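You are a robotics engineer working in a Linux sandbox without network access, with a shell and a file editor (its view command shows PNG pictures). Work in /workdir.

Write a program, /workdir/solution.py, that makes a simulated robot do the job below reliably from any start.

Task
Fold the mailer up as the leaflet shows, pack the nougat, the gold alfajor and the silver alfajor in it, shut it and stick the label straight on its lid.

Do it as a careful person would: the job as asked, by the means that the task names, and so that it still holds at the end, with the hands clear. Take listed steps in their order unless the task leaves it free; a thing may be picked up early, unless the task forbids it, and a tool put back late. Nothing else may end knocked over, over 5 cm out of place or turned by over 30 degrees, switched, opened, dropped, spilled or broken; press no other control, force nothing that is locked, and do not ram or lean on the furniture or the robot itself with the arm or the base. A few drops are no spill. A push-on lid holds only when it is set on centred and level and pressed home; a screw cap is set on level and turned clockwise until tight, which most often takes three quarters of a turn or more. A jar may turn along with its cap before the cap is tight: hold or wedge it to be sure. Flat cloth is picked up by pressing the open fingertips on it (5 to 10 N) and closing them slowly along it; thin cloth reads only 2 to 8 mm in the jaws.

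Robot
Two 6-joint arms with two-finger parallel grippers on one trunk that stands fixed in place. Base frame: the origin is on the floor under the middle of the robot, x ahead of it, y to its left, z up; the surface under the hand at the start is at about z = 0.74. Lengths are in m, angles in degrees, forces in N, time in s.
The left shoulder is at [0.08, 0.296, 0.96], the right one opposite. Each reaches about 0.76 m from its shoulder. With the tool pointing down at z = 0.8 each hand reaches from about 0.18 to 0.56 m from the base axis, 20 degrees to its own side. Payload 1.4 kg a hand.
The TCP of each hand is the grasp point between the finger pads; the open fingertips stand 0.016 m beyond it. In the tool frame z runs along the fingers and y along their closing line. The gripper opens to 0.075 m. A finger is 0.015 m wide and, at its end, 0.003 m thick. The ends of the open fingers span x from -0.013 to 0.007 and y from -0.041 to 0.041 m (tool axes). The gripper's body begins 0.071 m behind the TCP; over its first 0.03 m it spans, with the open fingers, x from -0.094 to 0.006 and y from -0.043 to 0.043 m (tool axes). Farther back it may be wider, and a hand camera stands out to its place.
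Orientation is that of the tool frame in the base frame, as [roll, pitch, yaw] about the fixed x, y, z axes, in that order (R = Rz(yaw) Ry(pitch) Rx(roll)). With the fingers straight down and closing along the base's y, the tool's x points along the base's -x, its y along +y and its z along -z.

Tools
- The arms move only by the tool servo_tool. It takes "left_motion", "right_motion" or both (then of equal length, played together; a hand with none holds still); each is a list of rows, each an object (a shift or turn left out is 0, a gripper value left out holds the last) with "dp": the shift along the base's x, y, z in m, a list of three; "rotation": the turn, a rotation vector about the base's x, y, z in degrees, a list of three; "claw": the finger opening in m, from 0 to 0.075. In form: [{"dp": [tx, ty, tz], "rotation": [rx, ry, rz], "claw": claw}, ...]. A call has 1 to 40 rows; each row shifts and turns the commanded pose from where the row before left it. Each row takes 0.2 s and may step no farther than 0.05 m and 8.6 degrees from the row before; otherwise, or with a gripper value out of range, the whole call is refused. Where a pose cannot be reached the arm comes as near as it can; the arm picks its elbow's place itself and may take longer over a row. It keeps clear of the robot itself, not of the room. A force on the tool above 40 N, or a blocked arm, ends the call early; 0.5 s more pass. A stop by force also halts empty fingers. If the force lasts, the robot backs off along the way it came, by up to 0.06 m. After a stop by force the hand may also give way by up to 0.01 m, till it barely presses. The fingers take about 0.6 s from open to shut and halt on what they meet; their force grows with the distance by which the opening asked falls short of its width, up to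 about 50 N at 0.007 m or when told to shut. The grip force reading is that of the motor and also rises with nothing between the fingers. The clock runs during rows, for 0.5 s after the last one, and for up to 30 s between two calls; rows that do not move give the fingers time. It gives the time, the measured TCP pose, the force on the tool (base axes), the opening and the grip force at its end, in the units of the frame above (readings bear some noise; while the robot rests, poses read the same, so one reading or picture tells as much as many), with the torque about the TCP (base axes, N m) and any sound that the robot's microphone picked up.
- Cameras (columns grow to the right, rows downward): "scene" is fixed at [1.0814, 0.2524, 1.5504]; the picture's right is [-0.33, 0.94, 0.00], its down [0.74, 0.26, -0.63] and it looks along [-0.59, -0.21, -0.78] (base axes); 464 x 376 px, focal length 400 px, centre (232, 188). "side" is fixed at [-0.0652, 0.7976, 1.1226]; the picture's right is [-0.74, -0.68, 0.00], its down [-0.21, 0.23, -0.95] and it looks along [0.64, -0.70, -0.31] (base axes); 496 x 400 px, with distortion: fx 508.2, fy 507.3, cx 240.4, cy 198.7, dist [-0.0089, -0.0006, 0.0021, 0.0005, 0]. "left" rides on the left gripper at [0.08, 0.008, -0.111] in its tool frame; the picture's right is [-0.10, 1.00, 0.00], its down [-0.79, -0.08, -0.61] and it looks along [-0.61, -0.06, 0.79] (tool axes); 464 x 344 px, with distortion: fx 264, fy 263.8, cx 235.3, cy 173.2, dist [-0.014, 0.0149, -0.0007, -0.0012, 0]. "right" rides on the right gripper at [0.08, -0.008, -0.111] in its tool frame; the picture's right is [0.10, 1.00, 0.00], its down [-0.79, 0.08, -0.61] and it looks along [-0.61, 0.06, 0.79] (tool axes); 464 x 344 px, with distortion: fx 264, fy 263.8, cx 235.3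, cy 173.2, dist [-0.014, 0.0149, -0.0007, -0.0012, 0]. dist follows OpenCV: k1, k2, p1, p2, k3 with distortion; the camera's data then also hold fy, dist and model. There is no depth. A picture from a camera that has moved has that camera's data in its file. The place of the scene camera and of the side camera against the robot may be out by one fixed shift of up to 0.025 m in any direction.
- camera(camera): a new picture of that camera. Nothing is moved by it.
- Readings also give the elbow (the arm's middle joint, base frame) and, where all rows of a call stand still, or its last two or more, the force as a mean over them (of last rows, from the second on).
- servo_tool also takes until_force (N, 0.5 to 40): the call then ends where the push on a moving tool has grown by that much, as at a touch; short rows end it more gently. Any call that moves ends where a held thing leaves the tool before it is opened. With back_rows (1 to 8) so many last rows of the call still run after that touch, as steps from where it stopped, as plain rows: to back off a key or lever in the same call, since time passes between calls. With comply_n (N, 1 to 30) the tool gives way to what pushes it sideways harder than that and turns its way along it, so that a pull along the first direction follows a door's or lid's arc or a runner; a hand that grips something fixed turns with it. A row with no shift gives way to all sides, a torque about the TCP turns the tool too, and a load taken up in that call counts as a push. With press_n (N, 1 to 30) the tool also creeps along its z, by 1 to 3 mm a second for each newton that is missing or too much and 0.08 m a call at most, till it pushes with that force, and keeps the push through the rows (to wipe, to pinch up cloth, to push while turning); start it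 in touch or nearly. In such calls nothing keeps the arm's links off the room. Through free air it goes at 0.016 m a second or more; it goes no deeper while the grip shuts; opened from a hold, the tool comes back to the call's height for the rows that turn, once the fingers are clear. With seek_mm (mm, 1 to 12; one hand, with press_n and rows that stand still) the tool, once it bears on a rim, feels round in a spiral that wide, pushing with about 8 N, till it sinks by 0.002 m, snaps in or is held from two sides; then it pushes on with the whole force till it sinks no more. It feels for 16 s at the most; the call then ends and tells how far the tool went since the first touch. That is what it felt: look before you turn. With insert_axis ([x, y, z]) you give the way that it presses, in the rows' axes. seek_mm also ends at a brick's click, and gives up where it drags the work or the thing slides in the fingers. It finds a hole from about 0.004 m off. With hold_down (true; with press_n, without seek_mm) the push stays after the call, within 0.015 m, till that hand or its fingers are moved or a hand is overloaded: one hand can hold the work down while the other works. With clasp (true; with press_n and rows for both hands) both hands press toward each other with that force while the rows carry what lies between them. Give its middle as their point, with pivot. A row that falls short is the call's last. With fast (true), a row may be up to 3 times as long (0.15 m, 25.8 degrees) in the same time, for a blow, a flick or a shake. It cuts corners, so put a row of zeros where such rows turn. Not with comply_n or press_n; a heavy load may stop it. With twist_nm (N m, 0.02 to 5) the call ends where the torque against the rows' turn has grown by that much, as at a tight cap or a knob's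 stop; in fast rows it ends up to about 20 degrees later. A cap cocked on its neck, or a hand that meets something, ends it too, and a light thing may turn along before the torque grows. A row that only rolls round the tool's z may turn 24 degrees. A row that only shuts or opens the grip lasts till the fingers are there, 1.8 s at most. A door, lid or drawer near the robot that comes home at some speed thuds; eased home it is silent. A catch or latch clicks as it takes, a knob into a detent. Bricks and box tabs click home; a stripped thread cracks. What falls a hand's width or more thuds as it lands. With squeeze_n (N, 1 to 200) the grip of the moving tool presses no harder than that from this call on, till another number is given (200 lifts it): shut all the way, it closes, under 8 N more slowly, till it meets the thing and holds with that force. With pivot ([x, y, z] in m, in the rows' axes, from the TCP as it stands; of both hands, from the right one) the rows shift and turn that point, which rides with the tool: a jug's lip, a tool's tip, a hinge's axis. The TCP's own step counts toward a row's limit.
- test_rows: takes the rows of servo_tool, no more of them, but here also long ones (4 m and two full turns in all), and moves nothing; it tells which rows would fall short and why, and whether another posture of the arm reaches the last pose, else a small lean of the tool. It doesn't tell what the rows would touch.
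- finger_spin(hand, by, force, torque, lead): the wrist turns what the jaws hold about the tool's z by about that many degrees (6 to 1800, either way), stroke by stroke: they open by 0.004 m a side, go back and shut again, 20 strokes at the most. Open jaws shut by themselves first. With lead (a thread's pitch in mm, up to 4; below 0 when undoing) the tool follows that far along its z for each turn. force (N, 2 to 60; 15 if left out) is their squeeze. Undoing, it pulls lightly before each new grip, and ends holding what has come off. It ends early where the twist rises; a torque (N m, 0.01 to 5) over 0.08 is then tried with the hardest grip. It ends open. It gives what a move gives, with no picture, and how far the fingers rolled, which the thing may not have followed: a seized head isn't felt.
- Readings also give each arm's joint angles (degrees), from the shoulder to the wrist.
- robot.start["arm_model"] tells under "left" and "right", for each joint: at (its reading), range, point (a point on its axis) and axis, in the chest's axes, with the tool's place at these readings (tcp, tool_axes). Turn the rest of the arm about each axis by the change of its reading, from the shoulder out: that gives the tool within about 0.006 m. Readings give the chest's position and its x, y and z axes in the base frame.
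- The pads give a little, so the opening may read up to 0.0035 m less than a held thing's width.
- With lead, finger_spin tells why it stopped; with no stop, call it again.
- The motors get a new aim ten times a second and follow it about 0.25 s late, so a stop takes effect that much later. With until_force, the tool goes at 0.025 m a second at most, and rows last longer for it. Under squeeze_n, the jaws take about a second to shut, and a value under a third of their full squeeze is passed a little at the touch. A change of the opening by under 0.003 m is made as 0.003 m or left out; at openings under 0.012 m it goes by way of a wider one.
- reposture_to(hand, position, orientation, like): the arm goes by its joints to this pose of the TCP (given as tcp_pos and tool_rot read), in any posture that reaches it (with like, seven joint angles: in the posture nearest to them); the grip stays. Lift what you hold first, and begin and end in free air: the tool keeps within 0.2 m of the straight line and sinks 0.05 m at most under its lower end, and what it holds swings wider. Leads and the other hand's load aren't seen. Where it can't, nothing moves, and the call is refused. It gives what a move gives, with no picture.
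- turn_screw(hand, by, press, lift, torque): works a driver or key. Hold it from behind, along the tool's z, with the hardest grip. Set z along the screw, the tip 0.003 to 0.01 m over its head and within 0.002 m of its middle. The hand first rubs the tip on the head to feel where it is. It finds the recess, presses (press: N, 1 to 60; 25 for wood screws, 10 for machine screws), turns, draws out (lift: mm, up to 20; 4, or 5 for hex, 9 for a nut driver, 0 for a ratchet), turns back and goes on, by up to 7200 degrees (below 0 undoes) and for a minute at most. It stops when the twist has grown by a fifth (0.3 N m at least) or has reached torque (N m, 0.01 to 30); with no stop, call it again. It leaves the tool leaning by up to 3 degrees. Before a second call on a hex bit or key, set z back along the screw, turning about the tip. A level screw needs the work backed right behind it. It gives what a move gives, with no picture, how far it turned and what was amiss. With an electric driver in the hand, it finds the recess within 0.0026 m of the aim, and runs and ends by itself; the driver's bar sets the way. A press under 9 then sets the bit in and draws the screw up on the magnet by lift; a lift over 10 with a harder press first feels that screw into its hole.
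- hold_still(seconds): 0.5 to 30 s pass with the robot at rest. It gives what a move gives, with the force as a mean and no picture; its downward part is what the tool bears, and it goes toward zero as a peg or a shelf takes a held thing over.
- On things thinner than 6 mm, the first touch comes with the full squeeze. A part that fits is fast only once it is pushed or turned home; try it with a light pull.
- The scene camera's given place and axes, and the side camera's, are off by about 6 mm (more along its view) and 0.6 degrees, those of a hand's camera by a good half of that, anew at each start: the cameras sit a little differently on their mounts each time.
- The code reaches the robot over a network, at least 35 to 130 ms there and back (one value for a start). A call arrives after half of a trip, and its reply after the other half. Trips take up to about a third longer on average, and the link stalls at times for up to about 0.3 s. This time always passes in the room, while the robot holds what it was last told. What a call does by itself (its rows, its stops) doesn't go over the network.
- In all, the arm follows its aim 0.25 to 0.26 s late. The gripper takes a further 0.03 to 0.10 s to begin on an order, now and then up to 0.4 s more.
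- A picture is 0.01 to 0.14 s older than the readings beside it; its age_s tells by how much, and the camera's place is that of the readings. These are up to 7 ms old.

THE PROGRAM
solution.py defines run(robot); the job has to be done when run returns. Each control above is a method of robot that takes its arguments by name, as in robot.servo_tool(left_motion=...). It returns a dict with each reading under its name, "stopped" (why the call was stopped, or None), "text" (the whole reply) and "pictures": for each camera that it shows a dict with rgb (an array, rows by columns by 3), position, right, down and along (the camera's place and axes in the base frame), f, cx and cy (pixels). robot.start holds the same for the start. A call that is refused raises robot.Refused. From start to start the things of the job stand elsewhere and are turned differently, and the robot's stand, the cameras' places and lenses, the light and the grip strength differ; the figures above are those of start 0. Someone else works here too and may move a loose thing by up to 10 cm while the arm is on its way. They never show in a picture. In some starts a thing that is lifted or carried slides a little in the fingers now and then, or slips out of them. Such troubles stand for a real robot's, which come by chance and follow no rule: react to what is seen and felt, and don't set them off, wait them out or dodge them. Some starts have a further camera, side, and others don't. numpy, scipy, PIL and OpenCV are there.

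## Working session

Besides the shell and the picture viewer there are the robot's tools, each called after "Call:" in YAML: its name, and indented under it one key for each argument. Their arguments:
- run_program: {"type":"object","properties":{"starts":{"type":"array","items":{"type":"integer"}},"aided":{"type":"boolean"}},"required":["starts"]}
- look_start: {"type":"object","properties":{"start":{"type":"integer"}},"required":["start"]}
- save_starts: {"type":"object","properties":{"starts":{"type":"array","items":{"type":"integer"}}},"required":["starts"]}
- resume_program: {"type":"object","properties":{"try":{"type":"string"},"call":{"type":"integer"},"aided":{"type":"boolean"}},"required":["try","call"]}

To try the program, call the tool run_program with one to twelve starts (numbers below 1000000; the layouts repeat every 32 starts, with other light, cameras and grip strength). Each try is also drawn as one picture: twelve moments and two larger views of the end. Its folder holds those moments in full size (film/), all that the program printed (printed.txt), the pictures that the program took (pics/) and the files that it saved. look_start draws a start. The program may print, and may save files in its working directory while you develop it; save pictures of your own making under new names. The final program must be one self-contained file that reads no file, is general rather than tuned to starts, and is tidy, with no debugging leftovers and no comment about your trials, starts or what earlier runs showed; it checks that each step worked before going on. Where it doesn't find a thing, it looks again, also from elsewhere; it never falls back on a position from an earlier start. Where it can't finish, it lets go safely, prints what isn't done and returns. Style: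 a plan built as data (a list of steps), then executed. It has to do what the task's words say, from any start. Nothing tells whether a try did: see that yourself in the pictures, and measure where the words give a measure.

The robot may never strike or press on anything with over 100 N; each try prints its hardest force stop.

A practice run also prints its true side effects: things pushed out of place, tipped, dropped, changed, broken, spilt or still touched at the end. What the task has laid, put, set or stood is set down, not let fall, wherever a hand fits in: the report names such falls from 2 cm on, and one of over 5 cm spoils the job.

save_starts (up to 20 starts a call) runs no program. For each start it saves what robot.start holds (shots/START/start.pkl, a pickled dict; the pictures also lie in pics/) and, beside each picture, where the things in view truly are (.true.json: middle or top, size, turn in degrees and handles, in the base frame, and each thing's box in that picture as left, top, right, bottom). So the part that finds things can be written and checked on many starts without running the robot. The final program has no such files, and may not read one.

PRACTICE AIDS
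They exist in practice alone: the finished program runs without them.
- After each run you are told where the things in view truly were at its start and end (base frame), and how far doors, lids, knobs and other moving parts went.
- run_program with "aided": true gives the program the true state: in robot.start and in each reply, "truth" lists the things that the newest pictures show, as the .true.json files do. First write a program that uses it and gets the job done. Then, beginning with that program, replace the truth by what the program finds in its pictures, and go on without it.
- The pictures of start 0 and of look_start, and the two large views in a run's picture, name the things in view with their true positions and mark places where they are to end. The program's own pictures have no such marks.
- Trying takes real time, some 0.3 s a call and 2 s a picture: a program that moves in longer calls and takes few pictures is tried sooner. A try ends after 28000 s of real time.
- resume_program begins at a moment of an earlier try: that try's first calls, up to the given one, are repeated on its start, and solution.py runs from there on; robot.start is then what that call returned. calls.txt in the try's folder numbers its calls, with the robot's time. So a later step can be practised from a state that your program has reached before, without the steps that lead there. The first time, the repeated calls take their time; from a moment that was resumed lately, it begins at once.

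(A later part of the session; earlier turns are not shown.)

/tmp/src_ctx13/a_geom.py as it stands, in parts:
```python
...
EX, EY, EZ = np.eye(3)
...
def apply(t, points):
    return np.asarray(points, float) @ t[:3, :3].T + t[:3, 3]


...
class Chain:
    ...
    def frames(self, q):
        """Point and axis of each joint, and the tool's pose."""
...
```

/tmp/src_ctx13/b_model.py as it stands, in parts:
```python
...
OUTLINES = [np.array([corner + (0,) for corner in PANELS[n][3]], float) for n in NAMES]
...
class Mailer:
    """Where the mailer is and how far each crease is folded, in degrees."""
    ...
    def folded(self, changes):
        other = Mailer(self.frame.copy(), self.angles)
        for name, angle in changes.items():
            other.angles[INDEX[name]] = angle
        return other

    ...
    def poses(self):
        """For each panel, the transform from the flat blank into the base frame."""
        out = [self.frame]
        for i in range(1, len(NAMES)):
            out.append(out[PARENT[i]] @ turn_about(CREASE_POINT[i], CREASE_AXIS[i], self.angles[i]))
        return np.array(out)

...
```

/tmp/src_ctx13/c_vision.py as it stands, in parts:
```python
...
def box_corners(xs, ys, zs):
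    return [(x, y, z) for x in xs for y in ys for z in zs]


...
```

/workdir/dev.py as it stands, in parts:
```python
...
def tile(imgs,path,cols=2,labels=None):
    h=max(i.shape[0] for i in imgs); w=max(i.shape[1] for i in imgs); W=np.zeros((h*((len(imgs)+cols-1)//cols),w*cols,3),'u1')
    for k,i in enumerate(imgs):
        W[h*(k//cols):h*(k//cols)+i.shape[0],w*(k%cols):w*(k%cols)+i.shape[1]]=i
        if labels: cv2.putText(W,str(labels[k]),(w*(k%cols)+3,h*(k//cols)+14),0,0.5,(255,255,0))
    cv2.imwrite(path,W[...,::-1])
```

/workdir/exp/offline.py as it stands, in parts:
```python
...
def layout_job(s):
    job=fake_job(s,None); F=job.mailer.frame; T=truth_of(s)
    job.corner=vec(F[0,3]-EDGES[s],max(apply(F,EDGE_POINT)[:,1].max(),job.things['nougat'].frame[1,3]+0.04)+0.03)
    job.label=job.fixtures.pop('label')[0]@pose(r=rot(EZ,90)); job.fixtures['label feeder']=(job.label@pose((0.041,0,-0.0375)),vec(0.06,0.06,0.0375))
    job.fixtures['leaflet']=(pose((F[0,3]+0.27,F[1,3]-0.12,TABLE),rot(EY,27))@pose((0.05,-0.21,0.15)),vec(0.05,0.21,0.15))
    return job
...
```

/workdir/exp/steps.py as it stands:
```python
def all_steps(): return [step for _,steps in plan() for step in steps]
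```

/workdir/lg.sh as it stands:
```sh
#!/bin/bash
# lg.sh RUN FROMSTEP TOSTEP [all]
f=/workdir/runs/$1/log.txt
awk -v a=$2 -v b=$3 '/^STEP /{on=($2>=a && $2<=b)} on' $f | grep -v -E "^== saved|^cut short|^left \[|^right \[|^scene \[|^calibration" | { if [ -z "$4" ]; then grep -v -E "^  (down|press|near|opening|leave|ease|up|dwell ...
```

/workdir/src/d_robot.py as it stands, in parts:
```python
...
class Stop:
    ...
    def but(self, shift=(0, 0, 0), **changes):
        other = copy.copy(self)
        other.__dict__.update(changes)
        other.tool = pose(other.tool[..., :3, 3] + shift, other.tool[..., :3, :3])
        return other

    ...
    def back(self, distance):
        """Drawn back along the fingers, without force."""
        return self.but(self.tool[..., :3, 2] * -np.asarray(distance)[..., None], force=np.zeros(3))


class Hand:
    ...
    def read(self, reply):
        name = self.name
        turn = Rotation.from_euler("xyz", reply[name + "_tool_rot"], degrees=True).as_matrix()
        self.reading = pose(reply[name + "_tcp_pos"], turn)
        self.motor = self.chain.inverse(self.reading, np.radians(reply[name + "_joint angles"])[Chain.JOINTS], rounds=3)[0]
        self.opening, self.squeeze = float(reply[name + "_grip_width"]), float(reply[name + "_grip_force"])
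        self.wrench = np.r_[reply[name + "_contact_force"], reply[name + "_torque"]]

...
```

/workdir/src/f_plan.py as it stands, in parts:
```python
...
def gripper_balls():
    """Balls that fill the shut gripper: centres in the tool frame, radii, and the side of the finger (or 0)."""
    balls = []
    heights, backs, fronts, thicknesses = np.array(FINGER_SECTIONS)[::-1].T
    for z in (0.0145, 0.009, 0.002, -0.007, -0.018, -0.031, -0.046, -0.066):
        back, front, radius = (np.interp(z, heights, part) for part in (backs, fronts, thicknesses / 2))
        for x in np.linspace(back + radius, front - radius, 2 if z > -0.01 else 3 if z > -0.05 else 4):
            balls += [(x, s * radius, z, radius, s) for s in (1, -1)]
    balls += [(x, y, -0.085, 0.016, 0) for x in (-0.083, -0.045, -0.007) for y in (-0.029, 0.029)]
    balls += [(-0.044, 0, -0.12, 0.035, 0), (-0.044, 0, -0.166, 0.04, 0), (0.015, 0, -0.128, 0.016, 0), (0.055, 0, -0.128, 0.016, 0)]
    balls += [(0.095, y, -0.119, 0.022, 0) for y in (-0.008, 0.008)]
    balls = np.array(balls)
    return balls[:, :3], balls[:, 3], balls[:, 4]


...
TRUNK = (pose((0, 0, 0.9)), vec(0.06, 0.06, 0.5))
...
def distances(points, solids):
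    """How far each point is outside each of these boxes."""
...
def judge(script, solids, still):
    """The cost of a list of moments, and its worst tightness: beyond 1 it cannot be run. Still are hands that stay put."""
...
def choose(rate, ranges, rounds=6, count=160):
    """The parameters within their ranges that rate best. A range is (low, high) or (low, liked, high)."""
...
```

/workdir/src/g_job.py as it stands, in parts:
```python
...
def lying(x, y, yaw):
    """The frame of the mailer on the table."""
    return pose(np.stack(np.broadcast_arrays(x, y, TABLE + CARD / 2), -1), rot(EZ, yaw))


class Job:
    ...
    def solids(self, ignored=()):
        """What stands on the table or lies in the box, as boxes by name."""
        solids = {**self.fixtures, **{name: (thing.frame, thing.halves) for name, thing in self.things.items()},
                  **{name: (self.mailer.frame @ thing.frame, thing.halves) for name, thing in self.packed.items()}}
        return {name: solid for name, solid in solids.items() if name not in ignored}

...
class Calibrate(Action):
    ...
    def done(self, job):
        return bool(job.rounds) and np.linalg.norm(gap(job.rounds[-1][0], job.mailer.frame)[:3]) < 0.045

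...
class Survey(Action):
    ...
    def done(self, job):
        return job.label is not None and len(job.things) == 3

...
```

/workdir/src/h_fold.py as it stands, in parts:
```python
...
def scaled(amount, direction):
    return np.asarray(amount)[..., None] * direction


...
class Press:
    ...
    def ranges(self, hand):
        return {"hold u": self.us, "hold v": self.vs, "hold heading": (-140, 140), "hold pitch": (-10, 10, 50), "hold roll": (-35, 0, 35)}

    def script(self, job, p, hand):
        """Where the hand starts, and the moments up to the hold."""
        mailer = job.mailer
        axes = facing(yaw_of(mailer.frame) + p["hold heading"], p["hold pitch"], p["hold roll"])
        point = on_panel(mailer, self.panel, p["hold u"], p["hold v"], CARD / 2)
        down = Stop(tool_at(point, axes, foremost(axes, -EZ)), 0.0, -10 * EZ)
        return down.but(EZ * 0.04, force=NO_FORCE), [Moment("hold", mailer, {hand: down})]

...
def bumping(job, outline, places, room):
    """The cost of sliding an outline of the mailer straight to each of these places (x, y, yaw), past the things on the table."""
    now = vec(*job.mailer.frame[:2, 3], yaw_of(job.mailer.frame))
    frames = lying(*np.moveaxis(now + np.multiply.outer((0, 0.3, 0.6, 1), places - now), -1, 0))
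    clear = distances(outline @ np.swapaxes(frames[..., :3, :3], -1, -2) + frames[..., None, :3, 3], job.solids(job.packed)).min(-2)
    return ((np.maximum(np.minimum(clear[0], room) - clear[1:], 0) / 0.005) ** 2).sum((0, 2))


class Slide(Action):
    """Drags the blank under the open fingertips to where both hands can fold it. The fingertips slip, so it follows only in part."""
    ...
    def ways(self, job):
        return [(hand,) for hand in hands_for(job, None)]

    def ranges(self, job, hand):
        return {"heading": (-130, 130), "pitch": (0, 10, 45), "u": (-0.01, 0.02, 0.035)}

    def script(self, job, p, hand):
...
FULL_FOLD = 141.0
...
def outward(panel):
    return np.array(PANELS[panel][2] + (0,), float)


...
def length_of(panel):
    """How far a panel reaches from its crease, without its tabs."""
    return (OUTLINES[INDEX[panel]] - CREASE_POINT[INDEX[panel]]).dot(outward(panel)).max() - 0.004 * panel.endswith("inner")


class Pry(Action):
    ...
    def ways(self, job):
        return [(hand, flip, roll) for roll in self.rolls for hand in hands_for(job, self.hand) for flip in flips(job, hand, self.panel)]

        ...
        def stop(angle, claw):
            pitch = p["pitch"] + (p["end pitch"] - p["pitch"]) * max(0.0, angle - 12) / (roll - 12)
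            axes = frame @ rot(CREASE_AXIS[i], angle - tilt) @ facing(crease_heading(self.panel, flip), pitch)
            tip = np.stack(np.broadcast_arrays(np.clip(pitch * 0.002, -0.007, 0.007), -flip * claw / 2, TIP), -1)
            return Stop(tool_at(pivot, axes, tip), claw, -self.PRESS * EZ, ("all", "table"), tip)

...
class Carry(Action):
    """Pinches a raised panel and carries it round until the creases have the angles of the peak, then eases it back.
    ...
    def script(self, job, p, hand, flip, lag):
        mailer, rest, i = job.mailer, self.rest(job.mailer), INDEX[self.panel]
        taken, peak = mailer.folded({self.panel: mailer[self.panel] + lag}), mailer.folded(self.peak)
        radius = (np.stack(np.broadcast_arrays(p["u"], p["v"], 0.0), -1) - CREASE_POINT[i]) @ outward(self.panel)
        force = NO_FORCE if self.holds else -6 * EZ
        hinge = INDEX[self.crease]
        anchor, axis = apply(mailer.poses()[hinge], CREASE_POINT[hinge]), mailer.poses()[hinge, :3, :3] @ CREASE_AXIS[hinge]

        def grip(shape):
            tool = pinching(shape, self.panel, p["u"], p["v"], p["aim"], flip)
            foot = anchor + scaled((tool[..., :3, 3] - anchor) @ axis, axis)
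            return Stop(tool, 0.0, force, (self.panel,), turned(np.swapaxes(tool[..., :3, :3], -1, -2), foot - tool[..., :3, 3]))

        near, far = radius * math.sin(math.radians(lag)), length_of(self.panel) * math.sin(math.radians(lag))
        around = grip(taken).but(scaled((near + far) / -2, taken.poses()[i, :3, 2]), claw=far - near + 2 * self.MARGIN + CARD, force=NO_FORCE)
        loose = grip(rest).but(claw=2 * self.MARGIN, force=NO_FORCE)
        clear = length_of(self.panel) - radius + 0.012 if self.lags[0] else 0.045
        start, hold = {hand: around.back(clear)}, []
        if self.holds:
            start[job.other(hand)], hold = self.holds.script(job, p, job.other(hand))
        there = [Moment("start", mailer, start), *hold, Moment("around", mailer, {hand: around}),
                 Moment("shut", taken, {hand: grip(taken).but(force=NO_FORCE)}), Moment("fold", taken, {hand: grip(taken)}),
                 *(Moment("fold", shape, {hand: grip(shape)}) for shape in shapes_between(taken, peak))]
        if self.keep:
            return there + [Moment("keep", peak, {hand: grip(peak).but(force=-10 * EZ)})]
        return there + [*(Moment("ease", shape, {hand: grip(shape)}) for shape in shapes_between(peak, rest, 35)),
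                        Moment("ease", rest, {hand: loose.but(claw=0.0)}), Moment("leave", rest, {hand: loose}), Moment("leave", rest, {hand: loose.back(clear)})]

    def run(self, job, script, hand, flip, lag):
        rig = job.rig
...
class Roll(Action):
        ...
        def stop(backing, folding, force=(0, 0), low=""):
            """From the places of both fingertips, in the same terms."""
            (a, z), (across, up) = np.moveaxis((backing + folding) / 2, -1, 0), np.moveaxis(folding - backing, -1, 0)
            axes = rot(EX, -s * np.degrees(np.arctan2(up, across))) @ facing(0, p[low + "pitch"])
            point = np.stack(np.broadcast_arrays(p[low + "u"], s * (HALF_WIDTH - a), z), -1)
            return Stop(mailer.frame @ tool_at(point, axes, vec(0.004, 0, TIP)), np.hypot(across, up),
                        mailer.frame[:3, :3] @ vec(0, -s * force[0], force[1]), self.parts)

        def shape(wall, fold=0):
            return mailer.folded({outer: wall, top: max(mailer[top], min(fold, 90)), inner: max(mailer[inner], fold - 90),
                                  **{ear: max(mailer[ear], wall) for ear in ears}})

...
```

```bash
cd /workdir; grep -l "test_rows" exp/*.py; grep -rh "test_rows" runs/*/log.txt runs/*/printed.txt 2>/dev/null | head -5 | cut -c1-300; for f in $(grep -l "test_rows" runs/*/calls.txt); do echo $f; head -c 900 $(dirname $f)/printed.txt; done | head -40
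```

```text
exp/arms.py
exp/body.py
runs/023_start14/calls.txt
left hand would fall short: row 24, 25, 26, 27, 28, 29, 30, 31, 32, 33, 34, 35, 36, 37, 38, 39, 40 (row 24: the arm would meet the robot's body; short by 0.007 m and 0.0 degrees; no clear posture reaches the last pose from here)
right hand would fall short: row 16, 17, 18, 19, 20, 21, 22, 23, 24, 25, 26, 27, 28, 29, 30, 31, 32, 33, 34, 35, 36, 37, 38, 39, 40 (row 16: the arm would meet the robot's body; short by 0.003 m and 0.0 degrees; no clear posture reaches the last pose from here)
left hand would fall short: row 30, 31, 32, 33, 34, 35, 36, 37, 38, 39, 40 (row 30: the arm would meet the robot's body; short by 0.008 m and 0.0 degrees; no clear posture reaches the last pose from here)
right hand would fall short: row 18, 19, 20, 21, 22, 23, 24, 25, 26, 27, 28, 29, 30, 31, 32, 33, 34, 35, 36, 37, 38, 39, 40 (row 18: the arm would meet the robot's body; short by 0.01 m and 0.0 degrees; nruns/032_start14/calls.txt
left hand would fall short: row 13, 14, 15, 16, 17, 18, 19, 20, 21, 22, 23, 24, 25, 26, 27, 28, 29, 30, 31, 32, 33, 34, 35, 36, 37, 38, 39, 40 (row 13: the arm would meet the other arm; short by 0.005 m and 0.0 degrees; no clear posture reaches the last pose from here; it does with the tool turned by [1.0, -14.0, -4.0] degrees about the base axes)
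left hand would fall short: row 36, 37, 38, 39, 40 (row 36: the arm would meet the other arm; short by 0.003 m and 0.0 degrees; another posture of the arm reaches the last pose)
```

```bash
cd /workdir; ./lg.sh 073_start190 5 7 all | head -90
```

```text
STEP 5 Carry
PLAN Carry front ['left', -1, 32] worst 1.58 8 u=-0.1 v=-0.06 aim=-35.1 call 134
  key fold ['left'] [(1.58, 3), (0.0, 0), (0.34, 42)] []
PLAN Carry front ['left', -1, 32] worst 1.20 8 u=-0.096 v=-0.06 aim=-37.4 call 134
  key fold ['left'] [(1.2, 3), (0.0, 0), (0.43, 54)] []
 L err 0.6 -0.8 -0.6 f 37/36
  around  l off[0 1 0] F[ 0.2 -1.1 -0.8] f25 M[0.429, 0.166] 3
  shut    l off[10 -4 15] F[ 0.5 -2.1 -3.5] f53 M[0.455, 0.158] 2
  opening 0.0027
  fold    l off[18 -2 17] F[-2.1 -1.5 -8.3] f139 Lfe-5 Rfe-5 M[0.414, 0.158] 4
  dwell   l off[18 -2 16] F[-2.2 -1.3 -8.2] f140 Lfe-7 Rfe-7 M[0.413, 0.158] 4
  ease    l off[11 -4 25] F[ 0.5 -4.5 -5.3] f106 Lfe-1 Rfe-1 M[0.402, 0.159] 5
  leave   l off[0 0 0] F[0.6 0. 0.2] Lfe-1 Rfe-1 M[0.404, 0.166] 2
 L err 0.1 0.1 0.2
STEP 6 Carry
PLAN Carry left front ear ['left', -1, 0] worst 0.25 2 u=-0.103 v=0.113 aim=-10.6 call 149
 L err 0.7 0.8 0.1
  around  l off[1 0 1] F[-0.2 -0.2 0.1] Lfe-1 Rfe-1 M[0.405, 0.166] 2
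  shut    l off[0 1 0] F[-0.1 -0.4 0.3] Rfe-1 M[0.406, 0.166] 2
  opening 0.002
  fold    l off[ 1 -1 1] F[ 0.1 0.2 -0.7] Lfe140 Rfe-1 Ri0 Ro-1 M[0.406, 0.166] 2
  dwell   l off[ 1 -1 1] F[-0.1 0.3 -0.9] Lfe140 Rfe-1 Ri1 Ro-1 M[0.406, 0.166] 2
  ease    l off[1 1 0] F[-0.1 -0.2 -0.1] Rfe-1 Ri0 Ro-1 M[0.406, 0.166] 2
  leave   l off[ 1 -1 1] F[0.4 0.1 0.1] Rfe-1 Ri0 Ro-0 M[0.406, 0.166] 2
 L err 1.2 -0.1 -0.1
STEP 7 Carry
PLAN Carry right front ear ['left', 1, 0] worst 0.25 1 u=-0.104 v=-0.107 aim=-9.59 call 168
   [169 servo_tool] left hand out of reach, approached as far as the arm can: row 24 (row 24: the arm would meet the other arm; short by 0.025 m and 5.0 degrees)
anchor refused
anchor refused
 L err 0.9 -1.3 -0.5
  around  l off[13 -4 20] F[ 0.5 -1.5 -8.4] f87 Rbe2 Rlidw2 Ro3 M[0.406, 0.166, 0.745] 2
  shut    l off[10 -4 -2] F[-2.1 -0.3 3.7] Rbe1 M[0.406, 0.166] 2
  opening 0.0
 L err 0.5 -0.7 -0.6 f 78/76
PLAN Carry right front ear ['left', 1, 0] worst 0.25 1 u=-0.105 v=-0.108 aim=-7.44 call 186
 L err 0.5 -0.1 -0.3 f 78/76
  around  l off[ 7 -6 19] F[ 2.4 -1. -8.8] f78 Rbe2 Rlidw2 Ro2 M[0.406, 0.166, 0.745] 2
  shut    l off[13 -7 18] F[ 0.7 -1.2 -7.2] f93 Lo-2 Rbe2 Rlidw2 Ro3 M[0.407, 0.166, 0.745] 2
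  opening 0.0
 L err 3.0 0.2 -0.7 Rfe 2/1
PLAN Carry right front ear ['left', 1, 0] worst 0.25 1 u=-0.102 v=-0.107 aim=-5.82 call 201
 L err 0.2 -0.2 -0.8 Rfe 3/1
  around  l off[10 -5 21] F[ 0.6 -1. -8.9] f86 Rbe2 Rfe1 Rlidw2 Ro3 M[0.407, 0.166, 0.745] 2
  shut    l off[ 9 -5 20] F[ 0.9 -1. -8.1] f93 Lo-2 Rbe2 Rfe2 Rlidw2 Ro3 M[0.407, 0.166, 0.745] 2
  opening 0.0
 L err 0.8 0.2 -0.9 Rfe 3/1
UNFINISHED 7 the step Carry did not work
   label {'centre': [0.563, -0.32, 0.815], 'size': [0.055, 0.085, 0.0], 'yaw': -107.0, 'tilt': 0, 'foot_top_z': [0.814, 0.816]} [0.0211, 0.0]
```

```bash
cd /workdir; cat > solution.py <<'E'
import numpy as np
def run(robot):
    def show(tag,r):
        print(tag,r['time'],r['left_tcp_pos'],r['right_tcp_pos'],r['stopped'],[l for l in r['text'].split('\n') if 'reach' in l or 'short' in l])
    show('start',robot.start)
    y0=robot.start['left_tcp_pos'][1]; y1=robot.start['right_tcp_pos'][1]; dz=robot.start['right_tcp_pos'][2]-robot.start['left_tcp_pos'][2]; dx=robot.start['right_tcp_pos'][0]-robot.start['left_tcp_pos'][0]
    show('level',robot.servo_tool(left_motion=[{'dp':[dx/5,0,dz/5]}]*5))
    n=int((y0-y1-0.02)/0.04)
    t=robot.test_rows(left_motion=[{'dp':[0,-0.04,0]}]*n); print(t.keys(),t['text'])
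    t=robot.test_rows(left_motion=[{'dp':[0,-0.04,0]}]*2); print(t.keys(),t['text'])
    show('in %d'%n,robot.servo_tool(left_motion=[{'dp':[0,-0.04,0]}]*n))
    show('still',robot.servo_tool(left_motion=[{'dp':[0,0,0]}]*3))
    for k in range(3): show('back',robot.servo_tool(left_motion=[{'dp':[0,0.04,0]}]))
    show('inout',robot.servo_tool(left_motion=[{'dp':[0,-0.04,0]}]*5+[{'dp':[0,0.04,0]}]*5))
    for k in range(3): show('back',robot.servo_tool(left_motion=[{'dp':[0,0.04,0]}]))
E
```

```text
(no output)
```

Call:
run_program:
  starts: [14]
  aided: true

```text
start 14: the program ran to its end; ended at 11 s after 12 calls; force stops 0; side effects: none; picture: runs/074_start14/film.png
truly, at the start (base frame, m): mailer middle [0.456, 0.097, 0.741], turned -85.0 degrees; nougat middle [0.643, 0.29, 0.748], turned -30.0 degrees; mailer inside top [0.46, 0.097, 0.743], turned -85.0 degrees; gold alfajor middle [0.465, -0.243, 0.749], turned -52.0 degrees; silver alfajor middle [0.514, -0.333, 0.749], turned 104.0 degrees; label middle [0.549, -0.16, 0.815], turned -93.0 degrees; mailer front wall middle [0.366, 0.089, 0.741], turned to -0.0 degrees (shut 90.0, open 0.0); mailer left front ear middle [0.358, 0.193, 0.741], turned to -0.0 degrees (shut 90.0, open 0.0); mailer right inner wall middle [0.473, -0.102, 0.741], turned to 0.0 degrees (shut 90.0, open 0.0); mailer left outer wall middle [0.445, 0.216, 0.741], turned to -0.0 degrees (shut 90.0, open 0.0); mailer right front ear middle [0.376, -0.015, 0.741], turned to -0.0 degrees (shut 90.0, open 0.0); mailer right wall top middle [0.469, -0.063, 0.741], turned to 0.0 degrees (shut 90.0, open 0.0); mailer left wall top middle [0.442, 0.256, 0.741], turned to 0.0 degrees (shut 90.0, open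 0.0); mailer right outer wall middle [0.466, -0.023, 0.741], turned to -0.0 degrees (shut 90.0, open 0.0); mailer left inner wall middle [0.439, 0.295, 0.741], turned to 0.0 degrees (shut 90.0, open 0.0); label feeder middle [0.59, -0.163, 0.777], turned -93.0 degrees
truly, at the end (base frame, m): mailer middle [0.456, 0.097, 0.741], turned -85.0 degrees; nougat middle [0.643, 0.29, 0.748], turned -30.0 degrees; mailer inside top [0.46, 0.097, 0.743], turned -85.0 degrees; gold alfajor middle [0.465, -0.243, 0.749], turned -52.0 degrees; silver alfajor middle [0.514, -0.333, 0.749], turned 104.0 degrees; label middle [0.549, -0.16, 0.815], turned -93.0 degrees; mailer front wall middle [0.366, 0.089, 0.741], turned to -0.0 degrees (shut 90.0, open 0.0); mailer left front ear middle [0.358, 0.193, 0.741], turned to -0.0 degrees (shut 90.0, open 0.0); mailer right front ear middle [0.376, -0.015, 0.741], turned to -0.0 degrees (shut 90.0, open 0.0); mailer left outer wall middle [0.445, 0.216, 0.741], turned to -0.0 degrees (shut 90.0, open 0.0); mailer right inner wall middle [0.473, -0.102, 0.741], turned to 0.0 degrees (shut 90.0, open 0.0); mailer right outer wall middle [0.466, -0.023, 0.741], turned to -0.0 degrees (shut 90.0, open 0.0); mailer right wall top middle [0.469, -0.063, 0.741], turned to 0.0 degrees (shut 90.0, open 0.0); mailer left wall top middle [0.442, 0.256, 0.741], turned to 0.0 degrees (shut 90.0, open 0.0); mailer back wall middle [0.546, 0.104, 0.741], turned to -0.0 degrees (shut 90.0, open 0.0); mailer left inner wall middle [0.439, 0.295, 0.741], turned to 0.0 degrees (shut 90.0, open 0.0)
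truly, parts that move: mailer front wall turns from 90 (shut) to 0 (open) degrees: -0 at the start, -0 to -0 on the way, -0 at the end; mailer left front ear turns from 90 (shut) to 0 (open) degrees: -0 at the start, -0 to -0 on the way, -0 at the end; mailer right inner wall turns from 90 (shut) to 0 (open) degrees: 0 at the start, 0 to 0 on the way, 0 at the end; mailer left outer wall turns from 90 (shut) to 0 (open) degrees: -0 at the start, -0 to -0 on the way, -0 at the end; mailer right front ear turns from 90 (shut) to 0 (open) degrees: -0 at the start, -0 to -0 on the way, -0 at the end; mailer right wall top turns from 90 (shut) to 0 (open) degrees: 0 at the start, 0 to 0 on the way, 0 at the end; mailer left wall top turns from 90 (shut) to 0 (open) degrees: 0 at the start, 0 to 0 on the way, 0 at the end; mailer right outer wall turns from 90 (shut) to 0 (open) degrees: -0 at the start, -0 to -0 on the way, -0 at the end
start 0.0 [0.3065, 0.1278, 0.9538] [0.3464, -0.1882, 0.9538] None []
level 1.6 [0.3445, 0.1258, 0.9555] [0.3465, -0.1883, 0.9538] None []
dict_keys(['stopped', 'text', 'left hand would fall short', 'truth', 'pictures']) left hand would fall short: row 4, 5, 6, 7 (row 4: joint 4 at its end (1 is at the shoulder); short by 0.007 m and 0.0 degrees; no clear posture reaches the last pose from here)
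dict_keys(['stopped', 'text', 'every row is in reach', 'truth', 'pictures']) every row is in reach
in 7 3.2 [0.3509, -0.0261, 0.9574] [0.3465, -0.1883, 0.9538] None ['left hand out of reach, approached as far as the arm can: row 4 (row 4: joint 4 at its end (1 is at the shoulder); short by 0.008 m and 0.0 degrees)']
still 4.3 [0.3479, -0.0243, 0.9586] [0.3465, -0.1883, 0.9538] None []
back 5.1 [0.342, 0.0189, 0.9431] [0.3465, -0.1883, 0.9538] None []
back 5.9 [0.3428, 0.0566, 0.947] [0.3465, -0.1883, 0.9538] None []
back 6.7 [0.3439, 0.0953, 0.9484] [0.3465, -0.1883, 0.9538] None []
inout 8.1 [0.3461, -0.0344, 0.9556] [0.3465, -0.1883, 0.9538] None ['left hand out of reach, approached as far as the arm can: row 4 (row 4: joint 4 at its end (1 is at the shoulder); short by 0.031 m and 0.0 degrees)']
back 8.9 [0.3387, 0.0088, 0.9403] [0.3465, -0.1883, 0.9538] None []
back 9.7 [0.3402, 0.0471, 0.9463] [0.3465, -0.1883, 0.9538] None []
back 10.5 [0.3422, 0.0868, 0.9459] [0.3465, -0.1883, 0.9538] None []
```

```bash
cd /workdir; cat > /tmp/top.py <<'E'
exec(open('/workdir/exp/offline.py').read().split("if __name__")[0])
def draw(job,extra=(),S=420):
    img=np.full((int(0.75*S),int(1.1*S),3),235,'u1')
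    def px(P): P=np.atleast_2d(P); return np.round(np.c_[(0.55-P[:,1])*S,(0.9-P[:,0])*S]*4).astype(np.int32)
    for m,c in [(job.mailer,(0,150,150))]+[(e,(200,0,200)) for e in extra]:
        for p,o in zip(m.poses(),OUTLINES): cv2.polylines(img,[px(apply(p,o))],True,c,1,cv2.LINE_AA,2)
    for n,(f,h) in job.solids().items():
        if n=='trunk': continue
        P=apply(f,np.array(box_corners(*[(-1,1)]*3))*h); cv2.polylines(img,[cv2.convexHull(px(P))],True,{'nougat':(255,0,0),'gold alfajor':(200,150,0),'silver alfajor':(90,90,90)}.get(n,(0,0,255)),1,cv2.LINE_AA,2)
    c=job.corner; cv2.polylines(img,[px([(c[0],-0.55),c,(0.9,c[1])])],False,(0,0,0),1,cv2.LINE_AA,2)
    return img
if __name__=='__main__':
    ims=[];L=list(map(int,sys.argv[1:]))
    for s in L:
        job=layout_job(s); sl=Slide(); sl.done(job); ims.append(draw(job,[Mailer(sl.goal)]))
    tile(ims,'/workdir/v/a.png',3,L)
E
python3 /tmp/top.py 3 11 23 2 5 19 6 28 29
```

```text
slide 10.0 8.1 [ 0.43  0.07 -8.  ]
slide 34.0 4.6 [  0.38    0.085 -12.   ]
slide 13.2 8.6 [ 0.35  0.07 -4.  ]
slide 6.8 2.0 [0.42  0.175 0.   ]
slide 1.7 0.0 [0.38  0.175 0.   ]
slide 20.7 0.3 [ 0.38  0.16 -4.  ]
slide 3.1 0.3 [0.39  0.205 0.   ]
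slide 3.8 0.4 [0.39  0.205 0.   ]
slide 19.5 2.0 [ 0.38   0.115 -8.   ]
```

View /workdir/v/a.png

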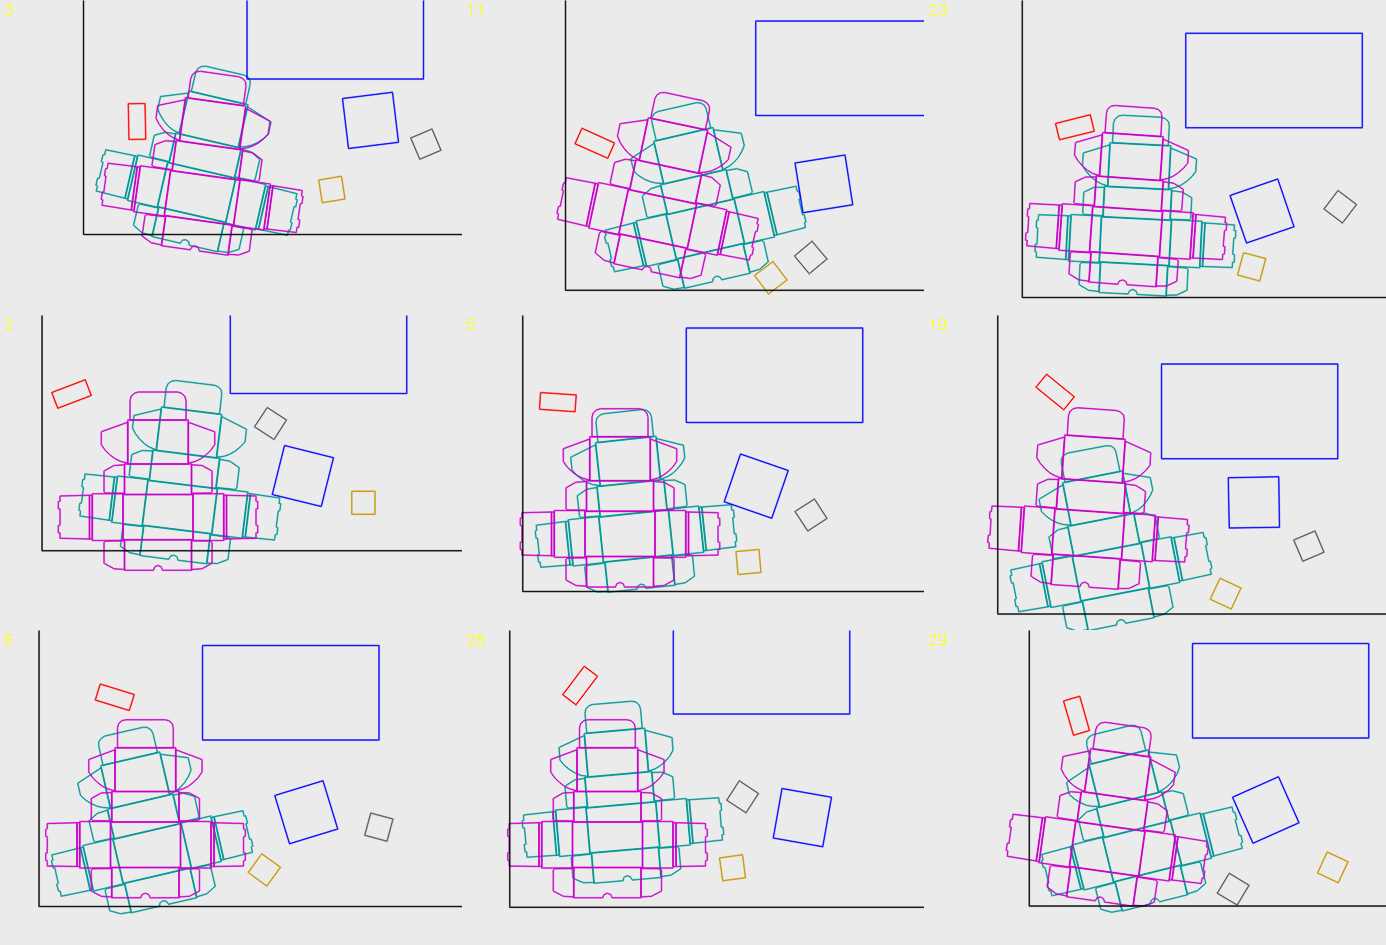

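```bash
cd /workdir; cp -r src /tmp/src_ctx14; python3 - <<'E'
import re
def sub(f,a,b,n=1):
    s=open(f).read(); assert s.count(a)>=1,(f,a); assert n==0 or s.count(a)==n,(f,a,s.count(a)); open(f,'w').write(s.replace(a,b))
sub('src/f_plan.py',"for x in (-0.083, -0.045, -0.007) for y in (-0.029, 0.029)]","for x in (-0.083, -0.045, -0.007) for y in (-0.029, 0, 0.029)]")
sub('src/h_fold.py','''    frames = lying(*np.moveaxis(now + np.multiply.outer((0, 0.3, 0.6, 1), places - now), -1, 0))
    clear = distances(outline @ np.swapaxes(frames[..., :3, :3], -1, -2) + frames[..., None, :3, 3], job.solids(job.packed)).min(-2)
    return ((np.maximum(np.minimum(clear[0], room) - clear[1:], 0) / 0.005) ** 2).sum((0, 2))''',
'''    frames = lying(*np.moveaxis(now + np.multiply.outer((0, 0.3, 0.6, 1), places - now), -1, 0))
    posts = {name: (frame, halves + EZ * (name in job.things)) for name, (frame, halves) in job.solids(job.packed).items()}
    clear = distances(outline @ np.swapaxes(frames[..., :3, :3], -1, -2) + frames[..., None, :3, 3], posts).min(-2)
    return ((np.maximum(np.minimum(clear[0], room) - clear[1:], 0) / 0.007) ** 2 + (np.maximum(np.minimum(clear[0], 0.006) - clear[1:], 0) / 0.002) ** 2).sum((0, 2))''')
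sub('src/h_fold.py','''        clear = length_of(self.panel) - radius + 0.012 if self.lags[0] else 0.045
        start, hold = {hand: around.back(clear)}, []
''','''
        def clear(stop, shape):
            """Off the panel: beyond its edge, or else back along the fingers."""
            return stop.but(scaled(length_of(self.panel) - radius + 0.02, shape.poses()[i, :3, :3] @ outward(self.panel))) if self.lags[0] else stop.back(0.045)

        start, hold = {hand: clear(around, taken)}, []
''')
sub('src/h_fold.py','{hand: loose.back(clear)})]\n\n    def run(self, job, script, hand, flip, lag)','{hand: clear(loose, rest)})]\n\n    def run(self, job, script, hand, flip, lag)')
E
cat > /tmp/sub.py <<'E'
def sub(f,a,b,n=1):
    f='/workdir/src/'+f if '/' not in f else f
    s=open(f).read(); assert s.count(a)>=1,(f,a); assert n==0 or s.count(a)==n,(f,a,s.count(a)); open(f,'w').write(s.replace(a,b))
E
cat > /tmp/front.py <<'E'
exec(open('/workdir/exp/offline.py').read().split("if __name__")[0])
QUIET=True
job=layout_job(14); job.things={}; job.fixtures={'trunk':TRUNK}
class R: n=0
job.rig.robot=R()
for x,y,yaw in [(.36,.165,0),(.385,.165,0),(.41,.165,0),(.43,.165,0),(.385,.085,-8),(.43,.085,-8),(.385,.2,6)]:
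  out=[]
  for a in (34,48):
    job.mailer=Mailer(lying(x,y,yaw)).folded({'front':a})
    act=Carry("front", None, ((-0.105, -0.09, -0.08), (-0.072, 0.072)), (-65, 0, 65), (22, 32), {"front": FULL_FOLD}, 72)
    res=[]
    for way in act.ways(job):
        c,w,p=choose(lambda p: judge(act.script(job,p,*way),job.solids(),job.kept),act.ranges(job,*way),8,200)
        res.append((w,'%s%+d/%d %.2f (%.0f %.0f %.0f)'%(way[0].name[0],way[1],way[2],w,p['u']*1e3,p['v']*1e3,p['aim'])))
    print(x,y,yaw,a,*[r[1] for r in sorted(res)[:4]],flush=True)
E
python3 /tmp/front.py
```

```text
0.36 0.165 0 34 r-1/32 1.77 (-80 -12 42) l+1/32 1.81 (-80 -47 -25) l-1/32 1.86 (-83 3 -10) l-1/22 2.55 (-90 -48 -20)
0.36 0.165 0 48 r-1/32 0.51 (-97 -26 43) l+1/32 0.92 (-85 7 -44) l+1/22 1.07 (-80 10 -40) r-1/22 1.10 (-85 -12 43)
0.385 0.165 0 34 r-1/32 1.00 (-89 -14 48) l+1/32 1.68 (-80 9 -42) l-1/32 1.83 (-105 -53 -27) l-1/22 1.92 (-93 -52 -22)
0.385 0.165 0 48 r-1/32 0.25 (-99 -17 49) r-1/22 0.27 (-99 -18 49) l+1/22 1.73 (-85 8 -45) l+1/32 1.74 (-86 9 -46)
0.41 0.165 0 34 r-1/32 0.43 (-103 -17 54) r-1/22 1.20 (-99 -12 54) l+1/22 2.68 (-84 10 -46) l+1/32 2.71 (-85 9 -46)
0.41 0.165 0 48 r-1/22 0.43 (-103 -15 54) r-1/32 0.44 (-103 -15 54) l+1/32 2.68 (-85 10 -46) l+1/22 2.70 (-84 9 -45)
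0.43 0.165 0 34 r-1/32 0.67 (-105 -14 58) r-1/22 0.78 (-105 -15 58) l+1/32 3.53 (-85 9 -49) l+1/22 3.61 (-85 9 -48)
0.43 0.165 0 48 r-1/32 0.68 (-105 -14 58) r-1/22 0.68 (-105 -13 58) l+1/32 3.37 (-86 7 -52) l+1/22 3.51 (-87 8 -50)
0.385 0.085 -8 34 r-1/32 1.12 (-85 -10 33) r-1/22 1.85 (-81 -11 32) l+1/32 2.32 (-87 10 -48) l+1/22 2.36 (-80 11 -43)
0.385 0.085 -8 48 r-1/32 0.25 (-98 -37 33) r-1/22 0.44 (-97 -4 36) l+1/32 2.18 (-98 8 -56) l+1/22 2.21 (-98 9 -56)
0.43 0.085 -8 34 r-1/32 0.25 (-97 -23 43) r-1/22 0.46 (-97 -10 44) l-1/32 3.61 (-105 19 -47) l-1/22 3.65 (-105 19 -47)
0.43 0.085 -8 48 r-1/22 0.25 (-97 -25 43) r-1/32 0.25 (-97 -22 44) l-1/32 3.58 (-105 18 -47) l-1/22 3.60 (-105 18 -47)
0.385 0.2 6 34 r-1/32 0.94 (-105 -14 59) l-1/32 1.42 (-105 -54 -27) r-1/22 1.77 (-103 -14 58) l-1/22 1.80 (-91 -51 -20)
0.385 0.2 6 48 r-1/22 0.74 (-105 -14 59) r-1/32 0.75 (-105 -12 59) l+1/32 1.34 (-85 7 -44) l+1/22 1.34 (-85 7 -44)
```

```bash
cd /workdir; for s in 160 162 168 173 183 190; do echo "## $s"; ./lg.sh 073_start$s 4 4 all | grep -v -E "near|press|leave"; done | cut -c1-150
```

```text
## 160
STEP 4 Pry
PLAN Pry front ['left', -1, 48] worst 0.10 1 side=-0.392 along=0.0409 pitch=1.87 end pitch=30.6 call 79
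 L err -1.0 -1.4 0.3
  opening 0.0707 0.075
  roll    l off[1 4 1] F[ -1.3 -0.8 -12. ] f51 M[0.36, 0.195] 3
  opening 0.068
 L err -0.1 -1.0 0.2 f 26/25
PLAN Pry front ['left', -1, 48] worst 0.41 1 side=-0.108 along=0.0514 pitch=2.09 end pitch=36.5 call 95
 L err 0.1 -1.1 0.3 f 26/25
  opening 0.064 0.07408405464751219
   [105 servo_tool] stopped in row 9 (left hand): the held thing left the tool; the commanded pose is now the measured one
  roll    l off[0 0 0] F[1.3 0.6 1.1] f60 Ro0 M[0.36, 0.194] 3
  opening 0.0559
 L err -0.9 -1.5 0.2 f 34/33
## 162
STEP 4 Pry
PLAN Pry front ['left', -1, 48] worst 0.35 1 side=-0.954 along=0.0514 pitch=2.02 end pitch=40 call 90
 L err -0.3 -0.2 0.1
  opening 0.0696 0.075
  roll    l off[-1 4 0] F[ -1.2 -1.2 -11.8] f50 M[0.406, 0.179] -1
  opening 0.0691
   [102 servo_tool] left hand out of reach, approached as far as the arm can: row 1 (row 1: the arm can't take that pose from this posture; short by 0
 L err 0.3 -1.0 0.2 f 26/25
PLAN Pry front ['right', 1, 48] worst 0.02 3 side=-0.964 along=0.0463 pitch=13.7 end pitch=39.4 call 108
 L err 0.2 -0.2 -0.0 f 27/25
  opening 0.0646 0.07337250582659663
  roll    r off[ 0 4 -5] F[ 0.  -1.9 -10.3] M[0.405, 0.179] -1
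  opening 0.0566
 L err 0.1 1.3 0.3 f 48/46
## 168
STEP 4 Pry
PLAN Pry front ['left', -1, 48] worst 0.06 1 side=-0.994 along=0.0401 pitch=1.79 end pitch=28.9 call 79
 L err -0.9 -1.1 0.2
  opening 0.0694 0.075
  roll    l off[0 5 0] F[ -0.8 -1.2 -11.9] f51 M[0.394, 0.16] 2
  opening 0.0691
 L err -1.4 -1.8 0.2 f 25/25
PLAN Pry front ['left', -1, 48] worst 0.27 1 side=-0.429 along=0.0452 pitch=1.92 end pitch=35.8 call 95
 L err -1.1 -1.7 0.2 f 25/25
  opening 0.0666 0.07485065307943173
  roll    l off[ 2 2 -6] F[ -0.3  0.1 -10. ]  M[0.393, 0.16] 3
  opening 0.0541
 L err -0.6 -1.5 -0.1 f 48/49
## 173
STEP 4 Pry
PLAN Pry front ['left', -1, 48] worst 0.04 1 side=0.583 along=0.04 pitch=1.8 end pitch=8.4 call 55
 L err 0.2 0.6 -0.3
  opening 0.0703 0.075
  roll    l off[0 3 3] F[ -0.2 -1. -12.8] f49 M[0.4, 0.166] 4
  opening 0.0636
 L err -0.4 -0.0 -0.2 f 26/24
PLAN Pry front ['left', -1, 48] worst 0.06 1 side=-0.841 along=0.0403 pitch=2.16 end pitch=22.8 call 71
 L err 0.2 0.1 -0.3 f 25/24
  opening 0.0673 0.0746130671173241
  roll    l off[ 3 -1 -5] F[ 0.2  0.1 -10.4]  M[0.399, 0.166] 4
  opening 0.0522
 L err 0.4 -0.6 -0.3 f 50/50
## 183
STEP 4 Pry
PLAN Pry front ['left', -1, 48] worst 0.47 1 side=0.352 along=0.0528 pitch=1.96 end pitch=-25 call 145
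 L err -0.3 -0.3 0.0
  opening 0.0608 0.075
  roll    l off[ -4 -11 -3] F[ -1.1  3.5 -12.6]  M[0.383, 0.186] -17
  opening 0.0554
 L err 0.3 -0.3 -0.4 f 3/2
PLAN Pry front ['left', 1, 48] worst 0.32 1 side=-0.165 along=0.047 pitch=1.97 end pitch=-25 call 159
 L err 0.3 -0.4 -0.4 f 2/2
  opening 0.0569 0.075
 L err 0.3 0.0 -0.3 f 2/2
PLAN Pry front ['left', -1, 48] worst 0.52 1 side=0.697 along=0.0543 pitch=1.97 end pitch=-25 call 171
 L err 0.4 0.2 -0.2 f 2/2
  opening 0.0679 0.075
  roll    l off[ -3 -10  2] F[ -1.1  3.6 -13.6] f48 M[0.388, 0.193] -18
  opening 0.0679
 L err -0.3 0.0 -0.0 f 24/24
PLAN Pry front ['right', 1, 48] worst 0.00 3 side=-0.225 along=0.0448 pitch=13.1 end pitch=25.9 call 186
 L err 0.3 0.7 -0.1 f 25/24
  opening 0.0706 0.07450792507335534
  roll    r off[ 0 2 -4] F[ 0.3 -1. -11. ] f79 M[0.39, 0.196] -19
  opening 0.0601
 L err 0.2 1.7 -0.1 f 45/43
## 190
STEP 4 Pry
PLAN Pry front ['left', -1, 48] worst 0.09 1 side=-0.609 along=0.041 pitch=1.98 end pitch=31.6 call 102
 L err -1.2 -1.9 0.2
  opening 0.0683 0.075
  roll    l off[-1 4 -1] F[ -0.6 -0.7 -11.7] f48 M[0.412, 0.172] 2
  opening 0.0683
 L err -1.5 -2.0 0.2 f 24/24
PLAN Pry front ['left', -1, 48] worst 0.45 1 side=-0.62 along=0.0498 pitch=2.17 end pitch=37.6 call 118
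 L err -0.9 -1.8 0.1 f 24/24
  opening 0.0612 0.075
   [126 servo_tool] stopped in row 8 (left hand): the held thing left the tool; the commanded pose is now the measured one
  roll    l off[0 0 0] F[1.3 0.4 2. ] f66 Ro1 M[0.411, 0.172] 2
  opening 0.0526
 L err -1.0 -2.1 -0.5 f 36/36
```

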